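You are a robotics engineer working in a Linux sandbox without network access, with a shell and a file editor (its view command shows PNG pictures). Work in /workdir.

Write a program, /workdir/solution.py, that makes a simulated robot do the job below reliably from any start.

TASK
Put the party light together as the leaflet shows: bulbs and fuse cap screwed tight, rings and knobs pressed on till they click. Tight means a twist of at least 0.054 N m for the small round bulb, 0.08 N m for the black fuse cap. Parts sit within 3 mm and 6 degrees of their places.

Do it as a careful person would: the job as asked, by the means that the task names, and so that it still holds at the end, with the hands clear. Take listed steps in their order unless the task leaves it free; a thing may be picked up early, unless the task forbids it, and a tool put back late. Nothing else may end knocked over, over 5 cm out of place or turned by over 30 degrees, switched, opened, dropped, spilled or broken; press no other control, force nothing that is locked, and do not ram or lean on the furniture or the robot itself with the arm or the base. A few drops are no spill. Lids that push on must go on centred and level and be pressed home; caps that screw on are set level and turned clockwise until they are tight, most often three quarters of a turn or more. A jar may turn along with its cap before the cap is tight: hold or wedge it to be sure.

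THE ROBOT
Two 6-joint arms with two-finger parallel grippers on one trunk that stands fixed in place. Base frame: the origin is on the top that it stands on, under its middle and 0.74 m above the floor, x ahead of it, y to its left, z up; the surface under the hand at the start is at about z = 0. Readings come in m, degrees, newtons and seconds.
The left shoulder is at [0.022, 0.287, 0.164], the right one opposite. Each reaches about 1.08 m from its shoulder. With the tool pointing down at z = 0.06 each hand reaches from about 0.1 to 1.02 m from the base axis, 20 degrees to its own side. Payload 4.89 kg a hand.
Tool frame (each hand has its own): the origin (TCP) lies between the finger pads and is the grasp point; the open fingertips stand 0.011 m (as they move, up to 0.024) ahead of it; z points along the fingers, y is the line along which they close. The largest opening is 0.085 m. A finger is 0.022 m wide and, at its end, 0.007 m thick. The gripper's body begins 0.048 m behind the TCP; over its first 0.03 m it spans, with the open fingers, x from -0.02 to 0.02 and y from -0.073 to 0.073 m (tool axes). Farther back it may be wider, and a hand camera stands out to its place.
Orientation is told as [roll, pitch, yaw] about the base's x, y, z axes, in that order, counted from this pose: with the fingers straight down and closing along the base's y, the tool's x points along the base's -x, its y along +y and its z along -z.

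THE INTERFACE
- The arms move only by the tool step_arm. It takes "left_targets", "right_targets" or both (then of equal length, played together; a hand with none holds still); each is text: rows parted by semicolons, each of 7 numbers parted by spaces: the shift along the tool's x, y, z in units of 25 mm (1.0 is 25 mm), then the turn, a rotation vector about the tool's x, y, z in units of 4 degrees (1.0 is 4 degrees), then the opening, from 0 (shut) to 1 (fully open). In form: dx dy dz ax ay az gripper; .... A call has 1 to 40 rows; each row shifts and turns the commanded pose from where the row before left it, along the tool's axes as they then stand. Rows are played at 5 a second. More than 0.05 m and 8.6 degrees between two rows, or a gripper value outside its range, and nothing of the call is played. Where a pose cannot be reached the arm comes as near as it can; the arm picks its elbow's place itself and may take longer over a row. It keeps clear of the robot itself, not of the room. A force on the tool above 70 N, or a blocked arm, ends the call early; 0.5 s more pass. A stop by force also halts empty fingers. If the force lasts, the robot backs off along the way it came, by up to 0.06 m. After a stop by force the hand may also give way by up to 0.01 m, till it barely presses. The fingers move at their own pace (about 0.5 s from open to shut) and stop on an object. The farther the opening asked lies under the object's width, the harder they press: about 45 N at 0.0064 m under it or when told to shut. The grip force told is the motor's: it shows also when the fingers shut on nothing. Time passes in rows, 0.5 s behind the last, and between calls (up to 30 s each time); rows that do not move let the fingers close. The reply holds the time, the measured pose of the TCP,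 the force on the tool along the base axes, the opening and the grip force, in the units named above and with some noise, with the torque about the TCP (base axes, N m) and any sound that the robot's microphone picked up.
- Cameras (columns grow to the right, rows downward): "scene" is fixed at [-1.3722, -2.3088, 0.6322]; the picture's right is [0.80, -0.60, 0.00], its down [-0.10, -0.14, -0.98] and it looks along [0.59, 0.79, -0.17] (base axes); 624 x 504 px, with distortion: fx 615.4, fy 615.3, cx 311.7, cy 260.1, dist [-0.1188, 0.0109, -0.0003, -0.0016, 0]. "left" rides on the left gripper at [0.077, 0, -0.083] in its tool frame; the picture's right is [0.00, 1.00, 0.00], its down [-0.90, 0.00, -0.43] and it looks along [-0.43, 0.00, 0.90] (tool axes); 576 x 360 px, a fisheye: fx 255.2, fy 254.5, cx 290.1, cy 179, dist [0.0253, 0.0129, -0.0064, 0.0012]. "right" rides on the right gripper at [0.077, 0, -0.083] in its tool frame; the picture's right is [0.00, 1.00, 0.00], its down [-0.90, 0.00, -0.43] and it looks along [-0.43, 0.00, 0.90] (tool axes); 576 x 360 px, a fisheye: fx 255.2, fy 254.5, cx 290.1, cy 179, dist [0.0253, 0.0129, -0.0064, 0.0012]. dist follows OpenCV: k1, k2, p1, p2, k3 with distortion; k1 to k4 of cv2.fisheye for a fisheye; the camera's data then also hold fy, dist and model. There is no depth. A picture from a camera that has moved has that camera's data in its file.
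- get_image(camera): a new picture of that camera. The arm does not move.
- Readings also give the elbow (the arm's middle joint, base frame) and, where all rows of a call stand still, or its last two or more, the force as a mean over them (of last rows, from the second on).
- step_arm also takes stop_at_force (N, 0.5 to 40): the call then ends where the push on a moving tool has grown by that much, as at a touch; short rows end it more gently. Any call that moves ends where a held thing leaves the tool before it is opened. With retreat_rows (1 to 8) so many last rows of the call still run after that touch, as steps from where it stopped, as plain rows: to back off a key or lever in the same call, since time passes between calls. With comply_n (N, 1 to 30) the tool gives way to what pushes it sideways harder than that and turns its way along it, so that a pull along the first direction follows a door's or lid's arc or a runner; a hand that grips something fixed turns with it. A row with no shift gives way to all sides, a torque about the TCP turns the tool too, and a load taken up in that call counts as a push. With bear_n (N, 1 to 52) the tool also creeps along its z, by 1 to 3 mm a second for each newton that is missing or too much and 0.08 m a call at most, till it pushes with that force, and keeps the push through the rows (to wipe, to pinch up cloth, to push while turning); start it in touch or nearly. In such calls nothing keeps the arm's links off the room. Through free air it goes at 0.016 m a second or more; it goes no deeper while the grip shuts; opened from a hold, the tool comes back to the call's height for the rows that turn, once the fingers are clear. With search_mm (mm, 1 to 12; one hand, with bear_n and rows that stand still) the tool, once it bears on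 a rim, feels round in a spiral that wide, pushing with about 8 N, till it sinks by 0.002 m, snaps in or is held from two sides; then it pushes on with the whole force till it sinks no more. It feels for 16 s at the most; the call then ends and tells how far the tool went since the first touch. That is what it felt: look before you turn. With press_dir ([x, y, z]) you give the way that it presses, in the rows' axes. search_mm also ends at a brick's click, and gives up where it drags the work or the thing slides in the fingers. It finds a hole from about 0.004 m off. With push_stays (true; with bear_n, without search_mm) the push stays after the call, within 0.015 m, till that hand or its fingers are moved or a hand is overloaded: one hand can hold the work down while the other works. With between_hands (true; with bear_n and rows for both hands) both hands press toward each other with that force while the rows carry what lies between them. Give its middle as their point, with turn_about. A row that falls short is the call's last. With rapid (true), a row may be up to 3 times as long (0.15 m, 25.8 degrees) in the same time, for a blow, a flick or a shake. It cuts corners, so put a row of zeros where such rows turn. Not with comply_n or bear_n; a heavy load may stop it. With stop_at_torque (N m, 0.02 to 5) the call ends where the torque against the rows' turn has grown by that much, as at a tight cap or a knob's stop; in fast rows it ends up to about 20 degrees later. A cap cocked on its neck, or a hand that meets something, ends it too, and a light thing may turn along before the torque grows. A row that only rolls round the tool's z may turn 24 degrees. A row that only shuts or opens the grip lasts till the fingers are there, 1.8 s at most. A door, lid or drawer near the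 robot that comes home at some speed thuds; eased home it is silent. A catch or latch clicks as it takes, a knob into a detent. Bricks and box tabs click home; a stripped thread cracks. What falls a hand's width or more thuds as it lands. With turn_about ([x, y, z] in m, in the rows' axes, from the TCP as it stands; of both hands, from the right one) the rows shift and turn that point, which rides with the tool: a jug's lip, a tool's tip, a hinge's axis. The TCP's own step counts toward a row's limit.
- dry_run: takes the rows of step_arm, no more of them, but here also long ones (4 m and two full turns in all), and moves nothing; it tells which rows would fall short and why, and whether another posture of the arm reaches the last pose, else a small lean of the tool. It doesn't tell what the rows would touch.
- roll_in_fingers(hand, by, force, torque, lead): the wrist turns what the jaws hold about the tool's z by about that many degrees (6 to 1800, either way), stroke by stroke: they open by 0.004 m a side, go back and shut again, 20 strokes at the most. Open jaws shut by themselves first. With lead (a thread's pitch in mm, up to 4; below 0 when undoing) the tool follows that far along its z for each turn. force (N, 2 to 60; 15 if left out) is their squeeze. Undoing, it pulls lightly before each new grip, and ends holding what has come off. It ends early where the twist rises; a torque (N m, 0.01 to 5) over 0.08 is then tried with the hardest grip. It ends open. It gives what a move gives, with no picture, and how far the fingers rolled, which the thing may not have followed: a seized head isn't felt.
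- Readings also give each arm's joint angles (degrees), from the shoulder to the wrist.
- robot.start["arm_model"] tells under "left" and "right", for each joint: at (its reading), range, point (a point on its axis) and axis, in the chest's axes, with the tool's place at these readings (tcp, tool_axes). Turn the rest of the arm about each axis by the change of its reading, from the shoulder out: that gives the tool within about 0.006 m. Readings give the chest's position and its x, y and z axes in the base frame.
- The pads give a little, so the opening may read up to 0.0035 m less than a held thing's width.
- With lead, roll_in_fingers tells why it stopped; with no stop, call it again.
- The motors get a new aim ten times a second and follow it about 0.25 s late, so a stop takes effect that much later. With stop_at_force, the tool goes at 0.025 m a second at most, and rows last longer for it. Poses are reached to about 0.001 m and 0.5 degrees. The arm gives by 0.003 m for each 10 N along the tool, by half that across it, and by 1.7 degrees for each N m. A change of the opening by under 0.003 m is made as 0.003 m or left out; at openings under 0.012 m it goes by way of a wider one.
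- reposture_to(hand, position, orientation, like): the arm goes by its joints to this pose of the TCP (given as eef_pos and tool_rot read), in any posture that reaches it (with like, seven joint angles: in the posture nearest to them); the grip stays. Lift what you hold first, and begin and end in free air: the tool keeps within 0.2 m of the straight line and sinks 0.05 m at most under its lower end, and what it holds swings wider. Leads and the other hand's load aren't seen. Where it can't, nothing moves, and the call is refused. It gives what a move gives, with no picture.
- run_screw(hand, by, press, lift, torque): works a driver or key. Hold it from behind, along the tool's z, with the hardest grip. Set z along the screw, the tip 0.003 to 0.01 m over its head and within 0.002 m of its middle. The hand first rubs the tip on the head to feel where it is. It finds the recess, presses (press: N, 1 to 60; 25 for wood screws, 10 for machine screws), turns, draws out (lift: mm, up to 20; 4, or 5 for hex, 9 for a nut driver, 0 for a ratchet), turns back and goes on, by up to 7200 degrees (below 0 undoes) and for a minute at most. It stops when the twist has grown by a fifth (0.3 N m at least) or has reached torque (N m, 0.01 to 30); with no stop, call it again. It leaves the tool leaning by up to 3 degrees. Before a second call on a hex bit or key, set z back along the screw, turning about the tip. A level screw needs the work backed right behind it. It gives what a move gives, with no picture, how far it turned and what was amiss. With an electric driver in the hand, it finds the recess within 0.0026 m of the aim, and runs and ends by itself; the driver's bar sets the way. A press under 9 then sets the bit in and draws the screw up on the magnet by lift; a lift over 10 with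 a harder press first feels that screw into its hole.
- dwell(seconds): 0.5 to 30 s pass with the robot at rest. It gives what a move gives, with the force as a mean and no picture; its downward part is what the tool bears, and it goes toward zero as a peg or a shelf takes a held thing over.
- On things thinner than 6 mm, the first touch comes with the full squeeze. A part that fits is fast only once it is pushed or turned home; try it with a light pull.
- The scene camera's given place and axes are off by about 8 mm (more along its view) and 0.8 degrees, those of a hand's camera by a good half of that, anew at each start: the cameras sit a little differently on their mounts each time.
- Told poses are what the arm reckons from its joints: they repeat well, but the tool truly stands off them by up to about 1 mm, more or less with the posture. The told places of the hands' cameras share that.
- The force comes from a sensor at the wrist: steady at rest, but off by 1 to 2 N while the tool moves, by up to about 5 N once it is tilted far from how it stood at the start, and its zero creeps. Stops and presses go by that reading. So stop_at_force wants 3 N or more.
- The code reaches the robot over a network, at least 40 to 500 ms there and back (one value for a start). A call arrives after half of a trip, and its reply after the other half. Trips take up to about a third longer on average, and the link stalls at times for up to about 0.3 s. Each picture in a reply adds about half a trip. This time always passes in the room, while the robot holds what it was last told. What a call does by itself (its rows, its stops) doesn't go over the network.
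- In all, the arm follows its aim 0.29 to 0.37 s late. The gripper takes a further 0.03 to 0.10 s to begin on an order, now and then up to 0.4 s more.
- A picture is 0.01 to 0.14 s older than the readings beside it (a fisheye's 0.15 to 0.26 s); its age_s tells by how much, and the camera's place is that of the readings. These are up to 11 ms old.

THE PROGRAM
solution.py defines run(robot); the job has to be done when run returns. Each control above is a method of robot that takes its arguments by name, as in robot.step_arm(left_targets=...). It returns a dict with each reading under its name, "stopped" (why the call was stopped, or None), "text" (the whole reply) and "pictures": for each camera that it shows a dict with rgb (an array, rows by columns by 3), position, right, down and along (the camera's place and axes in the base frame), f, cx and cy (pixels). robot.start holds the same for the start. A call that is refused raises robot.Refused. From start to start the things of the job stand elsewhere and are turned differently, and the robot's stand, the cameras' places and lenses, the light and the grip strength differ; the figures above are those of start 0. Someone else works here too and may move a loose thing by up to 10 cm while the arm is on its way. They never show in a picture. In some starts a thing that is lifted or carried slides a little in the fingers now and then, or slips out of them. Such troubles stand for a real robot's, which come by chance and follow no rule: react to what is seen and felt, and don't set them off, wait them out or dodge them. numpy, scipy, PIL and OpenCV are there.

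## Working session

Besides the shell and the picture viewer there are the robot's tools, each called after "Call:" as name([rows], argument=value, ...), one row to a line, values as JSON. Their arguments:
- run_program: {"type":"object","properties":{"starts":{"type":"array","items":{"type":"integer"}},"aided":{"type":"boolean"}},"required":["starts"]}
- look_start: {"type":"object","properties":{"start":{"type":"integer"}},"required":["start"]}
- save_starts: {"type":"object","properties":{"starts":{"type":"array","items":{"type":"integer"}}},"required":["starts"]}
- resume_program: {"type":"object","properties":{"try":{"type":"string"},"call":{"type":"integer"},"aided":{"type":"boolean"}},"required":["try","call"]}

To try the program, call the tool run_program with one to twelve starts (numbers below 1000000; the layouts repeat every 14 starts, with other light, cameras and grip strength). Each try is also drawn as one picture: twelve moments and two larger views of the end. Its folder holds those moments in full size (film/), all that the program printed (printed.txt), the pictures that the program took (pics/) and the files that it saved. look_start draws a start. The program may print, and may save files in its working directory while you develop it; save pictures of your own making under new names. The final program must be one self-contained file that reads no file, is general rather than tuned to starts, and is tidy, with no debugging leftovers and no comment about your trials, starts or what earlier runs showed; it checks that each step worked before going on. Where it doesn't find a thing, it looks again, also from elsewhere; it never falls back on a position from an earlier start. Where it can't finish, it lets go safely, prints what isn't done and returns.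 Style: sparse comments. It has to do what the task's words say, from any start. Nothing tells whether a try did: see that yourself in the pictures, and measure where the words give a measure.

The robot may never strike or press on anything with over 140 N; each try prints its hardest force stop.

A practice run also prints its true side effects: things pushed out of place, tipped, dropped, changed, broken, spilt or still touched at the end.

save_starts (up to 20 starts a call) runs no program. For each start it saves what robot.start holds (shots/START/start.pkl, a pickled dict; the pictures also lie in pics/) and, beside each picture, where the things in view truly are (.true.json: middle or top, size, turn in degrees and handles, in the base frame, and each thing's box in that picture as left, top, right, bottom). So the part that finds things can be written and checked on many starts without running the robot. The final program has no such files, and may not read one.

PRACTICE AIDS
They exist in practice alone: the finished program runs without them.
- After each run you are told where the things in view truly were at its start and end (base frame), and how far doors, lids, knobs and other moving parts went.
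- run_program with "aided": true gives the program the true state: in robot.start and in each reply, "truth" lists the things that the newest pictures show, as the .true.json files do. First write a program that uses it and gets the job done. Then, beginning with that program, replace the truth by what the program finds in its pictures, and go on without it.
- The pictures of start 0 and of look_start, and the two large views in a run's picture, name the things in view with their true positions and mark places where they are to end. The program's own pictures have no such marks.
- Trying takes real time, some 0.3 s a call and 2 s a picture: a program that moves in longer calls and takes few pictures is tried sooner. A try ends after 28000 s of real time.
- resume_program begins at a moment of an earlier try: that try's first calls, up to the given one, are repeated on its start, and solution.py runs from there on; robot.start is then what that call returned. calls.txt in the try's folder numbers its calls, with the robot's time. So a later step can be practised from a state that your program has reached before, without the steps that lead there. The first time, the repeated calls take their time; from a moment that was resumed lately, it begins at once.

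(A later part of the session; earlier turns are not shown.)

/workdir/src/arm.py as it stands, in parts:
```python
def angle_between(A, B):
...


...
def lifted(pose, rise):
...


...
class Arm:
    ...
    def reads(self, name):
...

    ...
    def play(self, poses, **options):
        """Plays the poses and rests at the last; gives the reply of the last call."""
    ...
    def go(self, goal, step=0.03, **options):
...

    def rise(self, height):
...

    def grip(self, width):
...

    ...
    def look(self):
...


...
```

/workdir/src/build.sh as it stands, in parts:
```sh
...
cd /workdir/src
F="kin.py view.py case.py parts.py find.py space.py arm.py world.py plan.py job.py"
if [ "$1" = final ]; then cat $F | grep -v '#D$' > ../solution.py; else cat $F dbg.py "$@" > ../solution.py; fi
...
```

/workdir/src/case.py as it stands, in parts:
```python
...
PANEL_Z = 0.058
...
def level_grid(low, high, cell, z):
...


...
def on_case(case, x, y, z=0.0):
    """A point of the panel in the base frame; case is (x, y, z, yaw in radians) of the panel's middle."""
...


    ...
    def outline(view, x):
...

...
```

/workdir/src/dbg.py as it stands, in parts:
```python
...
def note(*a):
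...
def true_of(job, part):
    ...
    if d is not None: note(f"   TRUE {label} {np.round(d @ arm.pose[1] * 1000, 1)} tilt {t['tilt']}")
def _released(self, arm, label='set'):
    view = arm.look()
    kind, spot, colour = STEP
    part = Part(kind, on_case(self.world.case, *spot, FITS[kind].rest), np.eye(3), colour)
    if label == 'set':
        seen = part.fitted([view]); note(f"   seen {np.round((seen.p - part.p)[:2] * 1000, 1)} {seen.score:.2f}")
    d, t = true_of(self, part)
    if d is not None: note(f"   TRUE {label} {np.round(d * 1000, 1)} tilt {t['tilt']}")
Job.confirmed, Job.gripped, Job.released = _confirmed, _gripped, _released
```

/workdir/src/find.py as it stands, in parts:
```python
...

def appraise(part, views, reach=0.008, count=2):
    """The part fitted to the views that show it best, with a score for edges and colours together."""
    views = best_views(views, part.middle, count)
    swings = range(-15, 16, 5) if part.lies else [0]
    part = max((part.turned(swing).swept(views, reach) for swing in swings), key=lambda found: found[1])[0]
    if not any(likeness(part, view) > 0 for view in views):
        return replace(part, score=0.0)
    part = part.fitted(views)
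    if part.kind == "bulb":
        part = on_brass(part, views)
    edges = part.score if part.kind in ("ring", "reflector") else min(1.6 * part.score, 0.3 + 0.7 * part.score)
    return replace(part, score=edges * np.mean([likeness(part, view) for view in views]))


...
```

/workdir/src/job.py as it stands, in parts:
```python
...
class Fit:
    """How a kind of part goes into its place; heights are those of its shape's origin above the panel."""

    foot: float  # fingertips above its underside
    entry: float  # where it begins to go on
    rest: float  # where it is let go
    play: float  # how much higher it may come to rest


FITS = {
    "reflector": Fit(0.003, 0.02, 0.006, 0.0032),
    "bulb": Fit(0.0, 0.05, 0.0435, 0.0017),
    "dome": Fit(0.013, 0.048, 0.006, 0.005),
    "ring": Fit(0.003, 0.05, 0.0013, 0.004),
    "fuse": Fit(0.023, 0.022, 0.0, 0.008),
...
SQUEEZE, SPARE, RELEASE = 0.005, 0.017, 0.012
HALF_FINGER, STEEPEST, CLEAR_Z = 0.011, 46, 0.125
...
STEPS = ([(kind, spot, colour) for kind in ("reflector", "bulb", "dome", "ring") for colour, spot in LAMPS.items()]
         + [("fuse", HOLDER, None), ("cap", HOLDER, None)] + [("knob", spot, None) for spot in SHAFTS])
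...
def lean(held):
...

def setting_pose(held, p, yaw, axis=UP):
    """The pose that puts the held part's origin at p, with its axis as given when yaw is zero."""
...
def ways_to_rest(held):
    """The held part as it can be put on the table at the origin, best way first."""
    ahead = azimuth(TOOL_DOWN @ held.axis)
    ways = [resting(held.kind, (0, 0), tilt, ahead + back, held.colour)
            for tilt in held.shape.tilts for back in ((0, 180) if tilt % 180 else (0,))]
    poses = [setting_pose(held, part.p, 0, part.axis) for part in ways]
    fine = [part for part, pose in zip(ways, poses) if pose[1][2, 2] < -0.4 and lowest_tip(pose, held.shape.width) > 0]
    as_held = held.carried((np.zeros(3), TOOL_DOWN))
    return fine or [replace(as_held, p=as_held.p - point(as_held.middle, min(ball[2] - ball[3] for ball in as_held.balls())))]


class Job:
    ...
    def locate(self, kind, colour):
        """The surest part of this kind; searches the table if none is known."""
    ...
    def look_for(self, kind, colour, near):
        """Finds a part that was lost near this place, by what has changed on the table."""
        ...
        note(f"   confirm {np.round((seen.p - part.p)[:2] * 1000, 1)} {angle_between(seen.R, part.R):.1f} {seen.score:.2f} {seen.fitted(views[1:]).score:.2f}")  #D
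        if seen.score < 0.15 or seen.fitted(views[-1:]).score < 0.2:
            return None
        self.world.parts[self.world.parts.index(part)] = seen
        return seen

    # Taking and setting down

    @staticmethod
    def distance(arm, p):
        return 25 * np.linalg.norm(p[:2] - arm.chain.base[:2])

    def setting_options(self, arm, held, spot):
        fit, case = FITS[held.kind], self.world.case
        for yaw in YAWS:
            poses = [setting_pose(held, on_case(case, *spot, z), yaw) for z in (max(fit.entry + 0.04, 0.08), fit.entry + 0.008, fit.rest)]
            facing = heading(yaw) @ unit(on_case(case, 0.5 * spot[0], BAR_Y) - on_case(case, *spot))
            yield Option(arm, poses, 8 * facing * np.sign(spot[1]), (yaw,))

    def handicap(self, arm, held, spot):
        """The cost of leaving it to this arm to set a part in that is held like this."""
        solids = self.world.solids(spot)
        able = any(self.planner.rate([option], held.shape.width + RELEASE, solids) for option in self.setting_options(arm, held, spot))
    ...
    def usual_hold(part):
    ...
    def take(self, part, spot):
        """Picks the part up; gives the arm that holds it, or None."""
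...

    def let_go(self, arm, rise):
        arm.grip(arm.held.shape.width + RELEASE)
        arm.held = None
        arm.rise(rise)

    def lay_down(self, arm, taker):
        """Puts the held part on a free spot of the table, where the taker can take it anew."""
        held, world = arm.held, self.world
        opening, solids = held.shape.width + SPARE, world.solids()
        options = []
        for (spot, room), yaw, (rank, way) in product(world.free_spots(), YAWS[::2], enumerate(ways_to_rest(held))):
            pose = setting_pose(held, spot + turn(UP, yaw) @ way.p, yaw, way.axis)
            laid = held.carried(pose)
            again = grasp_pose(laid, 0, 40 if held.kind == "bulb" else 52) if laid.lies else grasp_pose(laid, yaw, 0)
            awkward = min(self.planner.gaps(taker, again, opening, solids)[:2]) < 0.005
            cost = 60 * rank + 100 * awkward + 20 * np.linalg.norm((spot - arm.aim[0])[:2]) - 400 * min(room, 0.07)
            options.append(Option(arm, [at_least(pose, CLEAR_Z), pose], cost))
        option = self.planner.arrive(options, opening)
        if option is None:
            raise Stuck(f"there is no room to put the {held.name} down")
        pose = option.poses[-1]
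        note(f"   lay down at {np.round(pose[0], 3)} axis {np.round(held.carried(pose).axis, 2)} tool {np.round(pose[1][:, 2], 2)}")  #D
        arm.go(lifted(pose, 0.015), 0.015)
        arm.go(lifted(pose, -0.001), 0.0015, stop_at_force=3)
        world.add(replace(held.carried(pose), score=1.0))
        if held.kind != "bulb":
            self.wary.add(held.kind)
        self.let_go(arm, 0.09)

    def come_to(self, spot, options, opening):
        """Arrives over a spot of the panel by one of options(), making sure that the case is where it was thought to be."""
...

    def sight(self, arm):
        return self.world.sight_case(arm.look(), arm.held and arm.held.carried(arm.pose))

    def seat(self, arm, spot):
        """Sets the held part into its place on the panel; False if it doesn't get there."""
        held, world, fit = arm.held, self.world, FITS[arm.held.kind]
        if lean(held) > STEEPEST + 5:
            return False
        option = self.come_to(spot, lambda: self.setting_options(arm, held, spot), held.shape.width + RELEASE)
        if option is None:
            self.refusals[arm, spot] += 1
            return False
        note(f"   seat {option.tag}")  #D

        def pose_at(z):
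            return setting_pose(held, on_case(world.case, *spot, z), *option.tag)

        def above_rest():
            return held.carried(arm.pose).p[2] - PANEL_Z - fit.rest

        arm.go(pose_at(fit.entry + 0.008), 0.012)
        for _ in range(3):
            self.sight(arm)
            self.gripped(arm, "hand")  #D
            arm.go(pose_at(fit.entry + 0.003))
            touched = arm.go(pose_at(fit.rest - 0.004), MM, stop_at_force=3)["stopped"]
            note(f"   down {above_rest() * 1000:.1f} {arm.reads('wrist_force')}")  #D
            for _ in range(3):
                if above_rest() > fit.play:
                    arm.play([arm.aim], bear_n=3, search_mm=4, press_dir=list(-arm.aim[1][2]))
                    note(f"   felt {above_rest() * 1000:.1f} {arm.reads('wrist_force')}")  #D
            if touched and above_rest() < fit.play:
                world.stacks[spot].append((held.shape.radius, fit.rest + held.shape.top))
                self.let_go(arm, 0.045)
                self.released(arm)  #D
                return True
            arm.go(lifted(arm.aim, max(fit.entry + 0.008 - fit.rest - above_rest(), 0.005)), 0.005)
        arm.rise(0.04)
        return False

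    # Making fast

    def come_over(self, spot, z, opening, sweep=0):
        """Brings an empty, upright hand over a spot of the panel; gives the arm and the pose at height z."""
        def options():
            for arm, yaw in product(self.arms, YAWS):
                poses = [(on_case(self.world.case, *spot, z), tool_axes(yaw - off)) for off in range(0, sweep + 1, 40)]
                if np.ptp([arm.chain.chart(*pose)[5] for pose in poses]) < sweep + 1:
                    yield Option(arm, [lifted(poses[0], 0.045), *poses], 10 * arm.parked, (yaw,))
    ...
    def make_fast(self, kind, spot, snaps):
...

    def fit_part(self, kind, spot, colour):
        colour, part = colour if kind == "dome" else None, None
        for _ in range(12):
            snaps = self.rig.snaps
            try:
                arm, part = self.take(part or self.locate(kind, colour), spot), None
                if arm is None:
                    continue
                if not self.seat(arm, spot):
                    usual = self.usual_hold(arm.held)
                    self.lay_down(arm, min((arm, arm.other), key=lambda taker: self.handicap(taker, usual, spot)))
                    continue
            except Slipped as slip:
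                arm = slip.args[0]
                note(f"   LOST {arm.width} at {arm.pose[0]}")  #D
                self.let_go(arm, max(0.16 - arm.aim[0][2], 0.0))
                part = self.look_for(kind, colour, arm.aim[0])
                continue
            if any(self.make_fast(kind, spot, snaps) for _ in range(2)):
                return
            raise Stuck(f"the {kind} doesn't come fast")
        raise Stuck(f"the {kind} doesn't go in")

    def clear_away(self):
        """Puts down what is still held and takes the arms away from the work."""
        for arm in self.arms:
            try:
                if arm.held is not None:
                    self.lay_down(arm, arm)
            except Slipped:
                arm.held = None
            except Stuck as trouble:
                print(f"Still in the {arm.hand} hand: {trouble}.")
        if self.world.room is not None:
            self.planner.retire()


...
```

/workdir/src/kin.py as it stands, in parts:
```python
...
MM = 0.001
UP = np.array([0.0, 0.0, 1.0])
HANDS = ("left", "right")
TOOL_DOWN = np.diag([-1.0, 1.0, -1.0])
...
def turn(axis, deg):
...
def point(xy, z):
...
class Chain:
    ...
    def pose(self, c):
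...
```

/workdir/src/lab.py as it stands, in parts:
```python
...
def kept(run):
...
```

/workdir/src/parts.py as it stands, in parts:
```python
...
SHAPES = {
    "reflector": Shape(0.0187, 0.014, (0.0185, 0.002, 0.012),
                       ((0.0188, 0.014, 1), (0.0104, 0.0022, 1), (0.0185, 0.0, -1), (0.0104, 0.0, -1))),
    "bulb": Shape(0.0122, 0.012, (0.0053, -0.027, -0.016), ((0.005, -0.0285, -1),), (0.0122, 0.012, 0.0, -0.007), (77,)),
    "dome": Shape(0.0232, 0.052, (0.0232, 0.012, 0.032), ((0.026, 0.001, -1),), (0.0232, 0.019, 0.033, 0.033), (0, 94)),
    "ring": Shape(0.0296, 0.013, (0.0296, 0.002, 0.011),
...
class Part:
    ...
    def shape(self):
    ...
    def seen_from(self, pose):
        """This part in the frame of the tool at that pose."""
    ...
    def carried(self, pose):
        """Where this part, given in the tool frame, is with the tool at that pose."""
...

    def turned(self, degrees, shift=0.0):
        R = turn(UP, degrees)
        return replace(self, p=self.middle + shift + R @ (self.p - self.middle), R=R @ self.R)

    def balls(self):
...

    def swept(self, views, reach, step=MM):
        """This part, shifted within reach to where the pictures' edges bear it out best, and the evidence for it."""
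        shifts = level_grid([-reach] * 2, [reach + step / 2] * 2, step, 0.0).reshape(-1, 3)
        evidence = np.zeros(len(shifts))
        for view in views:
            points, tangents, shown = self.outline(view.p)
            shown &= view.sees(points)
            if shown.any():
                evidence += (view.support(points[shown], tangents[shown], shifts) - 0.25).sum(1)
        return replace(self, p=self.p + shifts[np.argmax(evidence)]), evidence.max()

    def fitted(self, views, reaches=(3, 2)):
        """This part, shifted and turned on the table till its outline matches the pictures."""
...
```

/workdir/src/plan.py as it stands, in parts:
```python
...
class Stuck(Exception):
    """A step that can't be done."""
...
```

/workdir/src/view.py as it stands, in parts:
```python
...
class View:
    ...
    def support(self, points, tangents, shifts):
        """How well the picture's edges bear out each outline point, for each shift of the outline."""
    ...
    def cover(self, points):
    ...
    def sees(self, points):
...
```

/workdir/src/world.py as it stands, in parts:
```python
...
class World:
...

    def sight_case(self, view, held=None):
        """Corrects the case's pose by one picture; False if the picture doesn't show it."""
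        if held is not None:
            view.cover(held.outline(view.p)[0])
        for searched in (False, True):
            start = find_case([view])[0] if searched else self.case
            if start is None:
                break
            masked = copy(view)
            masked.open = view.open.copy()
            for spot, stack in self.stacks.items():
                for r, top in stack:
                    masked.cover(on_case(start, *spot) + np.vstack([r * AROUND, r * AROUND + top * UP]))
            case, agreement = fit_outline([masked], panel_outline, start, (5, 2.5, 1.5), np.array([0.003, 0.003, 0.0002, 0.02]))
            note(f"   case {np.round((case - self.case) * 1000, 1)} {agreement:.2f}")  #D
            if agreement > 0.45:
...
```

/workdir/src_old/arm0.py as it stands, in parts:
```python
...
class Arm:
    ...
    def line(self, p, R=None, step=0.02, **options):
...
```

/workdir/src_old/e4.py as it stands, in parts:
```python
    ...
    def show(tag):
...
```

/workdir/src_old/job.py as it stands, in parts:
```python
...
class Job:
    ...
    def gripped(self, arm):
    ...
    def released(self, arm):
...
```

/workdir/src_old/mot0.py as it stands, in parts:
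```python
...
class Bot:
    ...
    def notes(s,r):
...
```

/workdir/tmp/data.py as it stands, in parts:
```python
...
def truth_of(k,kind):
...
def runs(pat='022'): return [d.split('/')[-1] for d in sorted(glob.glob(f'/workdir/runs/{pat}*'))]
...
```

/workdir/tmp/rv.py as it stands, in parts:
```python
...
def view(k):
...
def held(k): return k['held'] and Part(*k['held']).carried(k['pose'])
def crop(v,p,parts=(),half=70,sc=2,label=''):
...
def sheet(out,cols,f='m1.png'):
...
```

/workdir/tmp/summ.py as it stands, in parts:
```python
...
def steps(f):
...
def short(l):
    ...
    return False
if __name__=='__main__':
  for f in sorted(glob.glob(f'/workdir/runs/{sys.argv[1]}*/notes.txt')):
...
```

```bash
cd /workdir/tmp && python3 - <<'E'
from summ import *
for st in steps('/workdir/runs/030_start140/notes.txt'):
    if st[0].startswith('== ring blue'):
        L=[short(l) for l in st if not re.match(r'\s+(case|dry|TRUE table|\[\d+ )|calibration|      ',l) or 'left the' in l]
        print(' | '.join(l[:110] for l in L)[:3800])
E
```

```text
== ring blue t=519.8 call 237 | take ring [0.043 -0.302 0.] right (105, 40) | pic 84 take | glance [(([-0.1, 0.6]), (0.89))] | pic 85 take | confirm [-0. -0.2] 0.0 0.87 0.88 | grip 0.0591 19.8 | pic 86 _gripped | grip [0.7 -0.3 -0.1] t0 | pic 87 sight | seat (-45,) | pic 88 sight | hand [-0.5 -0.6 0.7] t30 | down 35.3 | felt 32.8 | felt 33.7 | felt 33.1 | pic 89 sight | hand [-1.2 0.4 5.5] t22 | down 33.4 | felt 33.2 | felt 33.1 | LOST 0.056 at [0.3832 -0.1498 0.0998] | SURVEY doubts 13 news [[0.05999999865889549, -0.33000001311302185], [0.36000001430511475, 0.2800000011920929], | pic 112 looks_at | pic 113 looks_at | pic 114 looks_at | pic 115 looks_at | pic 116 looks_at | pic 117 looks_at | recognised ring [0.12 -0.077 0.006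] [0. 0. 1.] 0.42 | take ring [0.12 -0.077 0.] right (120, 25) | pic 118 take | glance [(([0.2, -0.5]), (0.72))] | pic 119 take | confirm [-0.1 0.1] 0.0 0.70 0.75 | grip 0.0588 19.7 | pic 120 _gripped | grip [121.6 -237.8 -8.1] t0 | pic 121 sight | seat (-45,) | pic 122 sight | hand [-22.9 0.8 51.7] t0 | down 13.0 | felt 12.7 | felt 12.9 | felt 12.9 | pic 123 sight | hand [-23.3 0.8 50.8] t0 | down 12.9 | felt 12.9 | felt 12.8 | felt 12.7 | pic 124 sight | hand [-22.7 0.2 50.5] t0 | down 12.8 | felt 12.6 | felt 12.9 | felt 12.8 | lay down at [0.152 -0.131 0.025] axis [-0. 0. 1.] tool [-0.36 0.21 -0.91] | pic 125 looks_at | pic 126 looks_at | pic 127 looks_at | recognised ring [0.15 -0.131 0.006] [0. 0. 1.] 0.73 | take ring [0.15 -0.131 0.] right (-180, 25) | pic 128 take | glance [(([0.1, 0.3]), (0.79))] | pic 129 take | confirm [-0.1 0.] 0.0 0.81 0.80 | grip 0.0591 19.4 | pic 130 _gripped | grip [230.6 9.3 42.8] t0 | pic 131 sight | seat (-45,) | pic 132 sight | hand [-23.2 -1.1 51.4] t0 | down 33.2 | felt 12.8 | felt 12.9 | felt 12.2 | pic 133 sight | hand [-11.4 1.3 13.2] t10 | down 24.1 | felt 12.1 | felt 12.0 | felt 12.6 | pic 134 sight | hand [-27.6 -0.2 47.3] t0 | down 12.1 | felt 12.0 | felt 12.1 | felt 11.8 | lay down at [0.152 -0.131 0.025] axis [-0. 0. 1.] tool [-0.37 0.21 -0.9] | pic 135 looks_at | pic 136 looks_at | pic 137 looks_at | recognised ring [0.15 -0.13 0.006] [0. 0. 1.] 0.75 | take ring [0.15 -0.13 0.] right (-180, 25) | pic 138 take | glance [(([0.1, 0.3]), (0.84))] | pic 139 take | confirm [0. -0.1] 0.0 0.84 0.85 | grip 0.0591 19.4 | pic 140 _gripped | grip [229.6 7.8 42.3] t0 | pic 141 sight | seat (-45,) | pic 142 sight | hand [-21.8 -0.6 51.6] t0 | down 13.0 | felt 12.6 | felt 12.7 | felt 12.5 | pic 143 sight | hand [-23.6 1.9 51.1] t0 | down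 12.4 | felt 12.1 | felt 12.2 | felt 12.2 | pic 144 sight | hand [-25.3 1.6 50.4] t0 | down 32.3 | felt 11.8 | felt 11.6 | felt 11.4 | lay down at [0.153 -0.131 0.025] axis [-0. 0. 1.] tool [-0.37 0.21 -0.9] | pic 145 looks_at | pic 146 looks_at | pic 147 looks_at | recognised ring [0.151 -0.13 0.006] [0. 0. 1.] 0.70 | take ring [0.151 -0.13 0.] right (-180, 25) | pic 148 take | glance [(([-0.1, 0.2]), (0.8))] | pic 149 take | confirm [0. 0.] 0.0 0.80 0.81 | grip 0.0591 20.3 | pic 150 _gripped | grip [230.3 7.5 41.2] t0 | pic 151 sight | seat (-45,) | pic 152 sight | hand [-22.7 0.3 51.9] t0 | down 13.4 | felt 13.2 | felt 13.2 | felt 12.9 | pic 153 sight | hand [-24.4 1.6 50.2] t0 | down 23.6 | felt 12.7 | felt 12.6 | felt 12.3 | pic 154 sight | hand [-23.6 1. 50.2] t0 | down 12.5 | felt 12.4 | felt 12.1 | felt 12.0 | lay down at [0.152 -0.131 0.025] axis [-0. 0. 1.] tool [-0.37 0.2 -0.91] | pic 155 looks_at | pic 156 looks_at | pic 157 looks_at | recognised ring [0.15 -0.13 0.006] [0. 0. 1.] 0.72 | take ring [0.15 -0.13 0.] right (-180, 25) | pic 158 take | glance [(([-0.1, 0.3]), (0.81))] | pic 159 take | confirm [-0.1 0.] 0.0 0.83 0.86 | grip 0.0585 17.1 | pic 160 _gripped | grip [231.3 10.2 42.1] t0 | pic 161 sight | seat (-45,) | pic 162 s
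```

```bash
cd /workdir/tmp && sed -n 1,94p ../src/view.py | grep -n "def support" -A22; cat > t15.py <<'E'
from data import *
def swung(held,angle):
    R=turn([0,1,0],angle); return replace(held,p=held.middle+R@(held.p-held.middle),R=R@held.R)
def evid(part,v,shifts):
    points,tangents,shown=part.outline(v.p); shown=shown&v.sees(points)
    return (v.support(points[shown],tangents[shown],shifts)-0.25).sum(1) if shown.any() else np.zeros(len(shifts)), shown.sum()
def in_hand(h,pose,v):
    g=level_grid([-0.006]*2,[0.0065]*2,MM,0.0).reshape(-1,3)[:,[0,2,1]]
    res=[]
    for a in range(-40,41,4):
        e,n=evid(swung(h,a).carried(pose),v,g@pose[1].T); res.append((e,n,a))
    e,n,a=max(res,key=lambda r:r[0].max()); i=np.argmax(e)
    near=max(r[0][np.abs(g).max(1)<0.0015].max() for r in res if abs(r[2])<=4)
    return a,g[i],e[i],near,n
if __name__=='__main__':
  out=[]
  for r in runs(sys.argv[1]):
    K=kept(r); line=[]; prev=None
    for k in K:
        if k['stage']=='sight' and k['held'] and k['held'][0] not in ('fuse',):
            if prev is not None and prev['stage']=='sight' and prev['held']: 
                prev=k; continue
            v=view(k); h=Part(*k['held']); a,d,e,near,n=in_hand(h,k['pose'],v)
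            T=truth_of(k,h.kind); tt=''
            if T:
                t=min(T,key=lambda t:np.linalg.norm(t['centre']-held(k).middle))
                if np.linalg.norm(t['centre']-held(k).middle)<0.02: tt=f"t{t['tilt']}"
            line.append(f"{h.kind[:2]}{lean(h):.0f}:{a}/{d[0]*1000:.0f}/{d[2]*1000:.0f} {e:.0f}v{near:.0f}{tt}")
            if e>near*1.25+3:
                q=swung(h,a); q=replace(q,p=q.p+d)
                out.append(crop(v,held(k).middle,[held(k),q.carried(k['pose'])],90,1.5,line[-1]))
        prev=k
    print(r,' | '.join(line[:22]),flush=True); del K
  if out: sheet(out[:15],5)
E
python3 t15.py 030
```

```text
63:    def support(self, points, tangents, shifts):
64-        """How well the picture's edges bear out each outline point, for each shift of the outline."""
65-        x, y = self.across(points, tangents)[1].T
66-        grain = self.sample(self.grain, self.project(points + shifts[:, None]))
67-        return grain[..., 0] * (x * x - y * y) + grain[..., 1] * 2 * x * y
68-
69-    def cover(self, points):
70-        ahead = points[unit(points - self.p) @ self.R[:, 2] > 0.1]
71-        if len(ahead) > 2:
72-            cv2.fillConvexPoly(self.open, cv2.convexHull(self.project(ahead).round().astype(np.int32)), 0)
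73-
74-    def project(self, points):
75-        q = (points - self.p) @ self.R
76-        r = np.hypot(q[..., 0], q[..., 1]) + 1e-12
77-        t = np.minimum(np.arctan2(r, q[..., 2]), 1.55)
78-        k, t2 = self.dist, t * t
79-        t = t * (1 + t2 * (k[0] + t2 * (k[1] + t2 * (k[2] + t2 * k[3]))))
80-        return q[..., :2] * (t / r)[..., None] * self.focal + self.middle
81-
82-    def rays(self, pixels):
83-        m = (pixels - self.middle) / self.focal
84-        bent = np.linalg.norm(m, axis=-1) + 1e-12
85-        t, k = bent, self.dist
030_start140 re40:0/1/-1 40v40t0 | re33:0/1/0 31v31t0 | re40:0/1/-1 43v43t0 | do25:-8/-2/1 19v16t0 | do25:-4/1/-1 18v18t0 | do40:8/3/-3 22v20t0 | ri33:-4/-1/2 49v48t0 | ri40:4/0/1 51v51t0 | ri40:-40/-5/4 17v1t53 | ri25:4/0/1 47v47 | ri25:4/1/-1 49v49 | ri25:4/1/-1 48v48 | ri25:4/0/0 47v47 | ri25:0/-1/2 48v46 | ri25:0/-1/2 48v48
030_start141 re40:0/1/-1 37v37t0 | re33:0/2/-2 32v31t0 | re40:0/2/-2 47v41t0 | do25:-8/-1/-1 17v15t0 | do25:-4/-6/5 17v13t0 | do40:8/0/0 15v14t0 | ri33:4/0/1 49v49t0 | ri40:-4/0/0 50v50t0 | ri25:0/0/1 36v36t0 | ca40:-20/-4/0 20v16 | kn33:20/-6/5 13v9t0 | kn40:4/0/3 13v12t0
030_start143 re40:0/2/-3 34v34t0 | re33:0/1/-1 34v34t0 | re40:-4/1/-4 42v37t3 | do33:-16/1/-3 20v19t0 | do25:-8/2/-1 15v15t0 | do40:-4/1/-1 18v18t0 | ri33:-4/-1/5 49v35t2 | ri40:-4/0/1 54v54t0 | ri25:-28/-1/2 51v48 | ca40:-8/-6/6 22v17 | kn33:0/2/-3 14v11 | kn40:4/-2/2 12v11
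030_start146 re40:-36/1/-4 27v-6t31 | re40:-4/3/-3 33v27t0 | re33:0/1/0 25v25t0 | re40:0/2/-2 38v34t0 | do25:-8/-3/1 16v11t0 | do25:-12/1/0 16v15t0 | do40:-4/1/-1 18v18t0 | ri33:4/1/0 47v47t1 | ri40:4/0/1 56v56t0 | ri25:4/0/1 51v51 | ca40:8/-3/5 22v20 | kn33:-32/-6/6 15v12 | kn40:4/-1/4 17v15
```

View /workdir/tmp/m1.png

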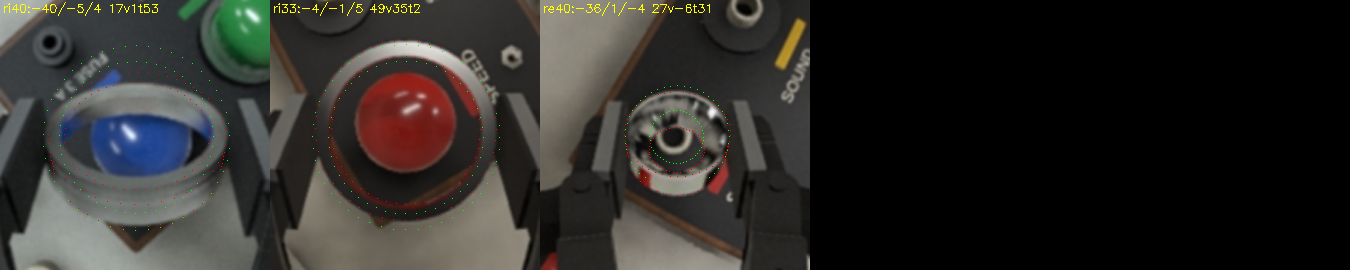

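```bash
cd /workdir/tmp && cat > t16.py <<'E'
from data import *
from collections import defaultdict
D=defaultdict(list)
def shows(part,v):
    seen,e=part.swept([v],0.002)
    pts,_,sh=part.outline(v.p); n=(sh&v.sees(pts)).sum()
    return seen.fitted([v]).score, e/max(n,1)+0.25, n
for r in runs('028'):
    K=kept(r); prev=None
    for k in K:
        if k['stage']!='_released': prev=k; continue
        v=view(k); n=STEPS.index(tuple(k['step'])); spot=k['step'][1]
        fast = prev['stage']!='sight' or not prev['held']
        for i,(kind,sp,col) in enumerate(STEPS):
            if np.linalg.norm(np.subtract(sp,spot))>0.1: continue
            stack=[j for j,s in enumerate(STEPS) if s[1]==sp]; top=max([j for j in stack if j<=n],default=-1); nxt=min([j for j in stack if j>n],default=-1)
            if i not in (top,nxt): continue
            if i==top and (sp!=spot or fast): continue
            part=Part(kind,on_case(k['case'],*sp,FITS[kind].rest+(0.005 if kind=='fuse' else 0)*0),np.eye(3),col)
            D[kind,i==top].append(shows(part,v))
        prev=k
    del K
for key in sorted(D):
    a=np.array(D[key]); a=a[a[:,2]>12]; print(key,len(a),'fit',np.round(np.percentile(a[:,0],[0,10,50,90,100]),2),'sup',np.round(np.percentile(a[:,1],[0,10,50,90,100]),2))
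E
python3 t16.py; cat > t17.py <<'E'
from t15 import *
for r in ('030_start146','030_start140','028_start146','028_start140'):
    K=kept(r); line=[]
    for k in K:
        if k['stage']=='sight' and k['held'] and k['held'][0] in ('ring','reflector'):
            v=view(k); h=Part(*k['held']); a,d,e,near,n=in_hand(h,k['pose'],v)
            if near<0.85*e: line.append(f"{k['n']} {h.kind[:2]}{lean(h):.0f}:{a}/{d[0]*1000:.0f}/{d[2]*1000:.0f} {e:.0f}v{near:.0f}")
    print(r,' | '.join(line[:14])); del K
E
python3 t17.py
```

```text
('bulb', False) 81 fit [0.03 0.19 0.25 0.52 0.6 ] sup [-0.04  0.04  0.15  0.51  0.65]
('bulb', True) 23 fit [0.54 0.59 0.66 0.75 0.76] sup [0.32 0.4  0.5  0.55 0.57]
('cap', False) 5 fit [0.11 0.11 0.16 0.2  0.21] sup [0.08 0.09 0.21 0.29 0.32]
('cap', True) 5 fit [0.35 0.38 0.43 0.5  0.54] sup [0.39 0.4  0.44 0.48 0.49]
('dome', False) 95 fit [0.14 0.2  0.28 0.37 0.46] sup [0.03 0.16 0.29 0.42 1.05]
('dome', True) 20 fit [0.54 0.59 0.75 0.85 0.88] sup [0.58 0.63 0.72 0.8  0.88]
('fuse', False) 32 fit [0.07 0.11 0.2  0.51 0.54] sup [-0.03  0.02  0.09  0.62  0.73]
('fuse', True) 5 fit [0.52 0.53 0.56 0.69 0.74] sup [0.35 0.36 0.44 0.58 0.63]
('knob', False) 77 fit [0.01 0.05 0.08 0.15 0.27] sup [-0.02  0.05  0.1   0.15  0.22]
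('knob', True) 10 fit [0.72 0.72 0.82 0.89 0.9 ] sup [0.55 0.57 0.58 0.61 0.62]
('reflector', False) 17 fit [0.11 0.15 0.28 0.36 0.38] sup [0.09 0.13 0.31 0.41 0.47]
('reflector', True) 28 fit [0.53 0.55 0.65 0.77 0.79] sup [0.52 0.54 0.64 0.76 0.79]
('ring', False) 65 fit [0.11 0.15 0.22 0.26 0.31] sup [0.15 0.23 0.28 0.33 0.42]
('ring', True) 20 fit [0.42 0.44 0.48 0.56 0.62] sup [0.47 0.47 0.52 0.55 0.57]
030_start146 35 re40:-36/1/-4 27v-6 | 36 re40:-36/0/-3 34v11 | 37 re40:-28/1/-3 51v15 | 38 re40:-32/-2/3 46v27 | 45 re40:-4/3/-3 33v27 | 64 re40:0/3/-3 51v42
030_start140 87 ri40:-40/-5/4 17v1 | 88 ri40:-32/0/-1 53v16 | 89 ri40:-28/-2/6 28v16
028_start146 34 re40:-36/1/-5 25v-9 | 35 re40:-40/-1/-3 22v-2 | 36 re40:-20/-1/0 48v23 | 40 re40:0/2/-2 35v29 | 45 re0:0/-1/2 24v19
028_start140 125 ri40:-40/-4/3 12v-1 | 126 ri40:-28/-1/1 53v15 | 127 ri40:-24/2/0 51v22 | 133 ri0:8/-1/6 32v27
```

```bash
cd /workdir && for f in runs/02[0-6]*/notes.txt runs/028*/notes.txt runs/030*/notes.txt; do grep -h -B14 "LOST" $f | grep "^take\|LOST" | grep -B1 LOST | grep -v "^--" | paste - - | sed "s|^|$(basename $(dirname $f)) |; s/  */ /g" | cut -c1-150; done | head -40
```

```text
022_start114 take ring [ 0.472 -0.556 0. ] right (-105, 0)	 LOST 0.0541 at [ 0.473 -0.5564 0.1926]
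022_start124 LOST 0.0404 at [0.4147 0.4113 0.162 ]	
030_start140 LOST 0.056 at [ 0.3832 -0.1498 0.0998]	
030_start146 take ring [ 0.444 -0.123 0. ] right (105, 40)	 LOST 0.0544 at [ 0.442 -0.1152 0.0543]
```

```bash
cd /workdir/src && cat > ../tmp/ed.py <<'E'
def sub(f,a,b):
    s=open('/workdir/src/'+f).read(); assert s.count(a)==1,(f,a,s.count(a))
    open('/workdir/src/'+f,'w').write(s.replace(a,b))
def between(f,a,b,new):
    s=open('/workdir/src/'+f).read(); assert s.count(a)==1,(f,a,s.count(a)); i=s.index(a); j=s.index(b,i)
    open('/workdir/src/'+f,'w').write(s[:i]+new+s[j:])
E
PYTHONPATH=../tmp python3 - <<'E'
from ed import *
sub('parts.py','''    def turned(self, degrees, shift=0.0):
        R = turn(UP, degrees)''','''    def turned(self, degrees, shift=0.0, axis=UP):
        R = turn(axis, degrees)''')
sub('parts.py','''    def swept(self, views, reach, step=MM):''','''    def swept(self, views, reach, step=MM, plane=LEVEL):''')
sub('parts.py','''step, 0.0).reshape(-1, 3)
        evidence''','''step, 0.0).reshape(-1, 3)[:, :2] @ plane
        evidence''')
sub('kin.py','''HANDS = (''','''LEVEL = np.eye(3)[:2]
HANDS = (''')
sub('find.py','''def appraise(''','''def as_held(part, axes, view):
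    """A part between the fingers as the picture shows it: a flat one can swing about the line of closing."""
    if part.kind not in ("ring", "reflector"):
        return part

    def best(angles, reach):
        tries = (part.turned(angle, axis=axes[:, 1]).swept([view], reach, plane=axes.T[::2]) for angle in angles)
        return max(tries, key=lambda found: found[1])

    swung, evidence = best(range(-60, 61, 5), 0.006)
    return swung if best((-5, 0, 5), 0.002)[1] < 0.6 * evidence else part


def appraise(''')
sub('job.py','''    as_held = held.carried((np.zeros(3), TOOL_DOWN))
    return fine or [replace(as_held, p=as_held.p - point(as_held.middle, min(ball[2] - ball[3] for ball in as_held.balls())))]''',
'''    hanging = held.carried((np.zeros(3), TOOL_DOWN))
    return fine or [replace(hanging, p=hanging.p - point(hanging.middle, min(ball[2] - ball[3] for ball in hanging.balls())))]''')
sub('job.py','''    play: float  # how much higher it may come to rest
''','''    play: float  # how much higher it may come to rest
    shows: float  # the share of its outline that a picture bears out once it is there
''')
for k,v in dict(reflector=0.45,bulb=0.45,dome=0.5,ring=0.36,fuse=0.4,cap=0.28,knob=0.45).items():
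    import re
    s=open('job.py').read(); s,n=re.subn(r'("%s": Fit\(.*?)\),'%k,r'\1, %s),'%v,s); assert n==1; open('job.py','w').write(s)
between('job.py','    def let_go(','    def lay_down(','''    @staticmethod
    def let_go(arm):
        arm.grip(arm.held.shape.width + RELEASE)
        arm.held = None
        arm.rise(max(CLEAR_Z - arm.aim[0][2], 0.045))

''')
sub('job.py','        self.let_go(arm, 0.09)','        self.let_go(arm)')
sub('job.py','''        arm.go(lifted(pose, 0.015), 0.015)
''','''        arm.go(lifted(pose, 0.02), 0.015)
''')
between('job.py','    def sight(self','    # Making fast','''    def sight(self, arm):
        """Checks the case and the held part by a picture; False if the case doesn't show."""
        view = arm.look()
        if arm.held is not None:
            carried = arm.held.carried(arm.pose)
            seen = as_held(carried, arm.pose[1], view)
            if seen is not carried:
                note(f"   SWUNG {angle_between(seen.R, carried.R):.0f} {np.round((seen.middle - carried.middle) * 1000)}")  #D
                arm.held = seen.seen_from(arm.pose)
            view.cover(seen.outline(view.p)[0])
        return self.world.sight_case(view)

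    def seat(self, arm, spot):
        """Brings the held part into its place on the panel; False if it doesn't get there."""
        held, world, fit = arm.held, self.world, FITS[arm.held.kind]
        if lean(held) > STEEPEST + 5:
            return False
        option = self.come_to(spot, lambda: self.setting_options(arm, held, spot), held.shape.width + RELEASE)
        self.refusals[arm, spot] += option is None
        if option is None or arm.held is not held:
            return False
        note(f"   seat {option.tag}")  #D

        def pose_at(z):
            return setting_pose(held, on_case(world.case, *spot, z), *option.tag)

        def above_rest():
            return held.carried(arm.pose).p[2] - PANEL_Z - fit.rest

        arm.go(pose_at(fit.entry + 0.008), 0.012)
        for _ in range(2):
            self.sight(arm)
            self.gripped(arm, "hand")  #D
            if arm.held is not held:
                break
            arm.go(pose_at(fit.entry + 0.003))
            touched = arm.go(pose_at(fit.rest - 0.004), MM, stop_at_force=3)["stopped"]
            note(f"   down {above_rest() * 1000:.1f} {arm.reads('wrist_force')}")  #D
            for _ in range(2):
                if above_rest() > fit.play:
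                    arm.play([arm.aim], bear_n=3, search_mm=4, press_dir=list(-arm.aim[1][2]))
                    note(f"   felt {above_rest() * 1000:.1f} {arm.reads('wrist_force')}")  #D
            if touched and above_rest() < fit.play:
                return True
            arm.go(lifted(arm.aim, max(fit.entry + 0.008 - fit.rest - above_rest(), 0.005)), 0.005)
        arm.rise(0.04)
        return False

    def is_in_place(self, arm, kind, spot):
        """Whether the part that the arm has just let go shows in its place, from here or from straight above."""
        fit = FITS[kind]
        if np.linalg.norm((arm.aim[0] - on_case(self.world.case, *spot))[:2]) > 0.06:
            return False
        for again in (False, True):
            if again:
                arm = self.come_over(spot, fit.rest + SHAPES[kind].top + 0.03, 0.085)[0]
            views = [arm.look()]
            seen = Part(kind, on_case(self.world.case, *spot, fit.rest), np.eye(3)).swept(views, 0.002)[0].fitted(views)
            note(f"   seen {np.round((seen.p - on_case(self.world.case, *spot))[:2] * 1000, 1)} {seen.score:.2f}")  #D
            self.released(arm)  #D
            if seen.score > fit.shows:
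                return True
        return False

''')
between('job.py','    def fit_part(','    def clear_away','''    def fit_part(self, kind, spot, colour):
        colour, part, stack = colour if kind == "dome" else None, None, self.world.stacks[spot]
        for _ in range(12):
            snaps = self.rig.snaps
            try:
                arm, part = self.take(part or self.locate(kind, colour), spot), None
                if arm is None:
                    continue
                if not self.seat(arm, spot):
                    usual = self.usual_hold(arm.held)
                    self.lay_down(arm, min((arm, arm.other), key=lambda taker: self.handicap(taker, usual, spot)))
                    continue
            except Slipped as slip:
                arm = slip.args[0]
                note(f"   LOST {arm.width} at {arm.pose[0]}")  #D
            self.let_go(arm)
            last = arm.aim[0]
            stack.append((SHAPES[kind].radius, FITS[kind].rest + SHAPES[kind].top))
            placed = self.is_in_place(arm, kind, spot)
            if placed and any(self.make_fast(kind, spot, snaps) for _ in range(2)):
                return
            part = self.look_for(kind, colour, last)
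            if placed and part is None:
                raise Stuck(f"the {kind} doesn't come fast")
            stack.pop()
        raise Stuck(f"the {kind} doesn't go in")

''')
sub('world.py','''    def sight_case(self, view, held=None):
        """Corrects the case's pose by one picture; False if the picture doesn't show it."""
        if held is not None:
            view.cover(held.outline(view.p)[0])
''','''    def sight_case(self, view):
        """Corrects the case's pose by one picture; False if the picture doesn't show it."""
''')
between('dbg.py','def _released','Job.confirmed,','''def _released(self, arm, label='set'):
    if 'truth' not in self.rig.reading: return
    if label != 'set': arm.look()
    kind, spot, colour = STEP
    part = Part(kind, on_case(self.world.case, *spot, FITS[kind].rest), np.eye(3), colour)
    d, t = true_of(self, part)
    if d is not None: note(f"   TRUE {label} {np.round(d * 1000, 1)} tilt {t['tilt']}")
''')
E
./build.sh && cd .. && python3 -c "import solution" && rm -f notes.txt log.txt; grep -n "Fit(" src/job.py; du -sh runs; df -h . | tail -1
```

```text
15:    "reflector": Fit(0.003, 0.02, 0.006, 0.0032, 0.45),
16:    "bulb": Fit(0.0, 0.05, 0.0435, 0.0017, 0.45),
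17:    "dome": Fit(0.013, 0.048, 0.006, 0.005, 0.5),
18:    "ring": Fit(0.003, 0.05, 0.0013, 0.004, 0.36),
19:    "fuse": Fit(0.023, 0.022, 0.0, 0.008, 0.4),
20:    "cap": Fit(0.008, 0.023, 0.0174, 0.0025, 0.28),
21:    "knob": Fit(0.005, 0.014, 0.0032, 0.004, 0.45),
3.9G	runs
/dev/vda        252G  5.3G   76G   7% /
```

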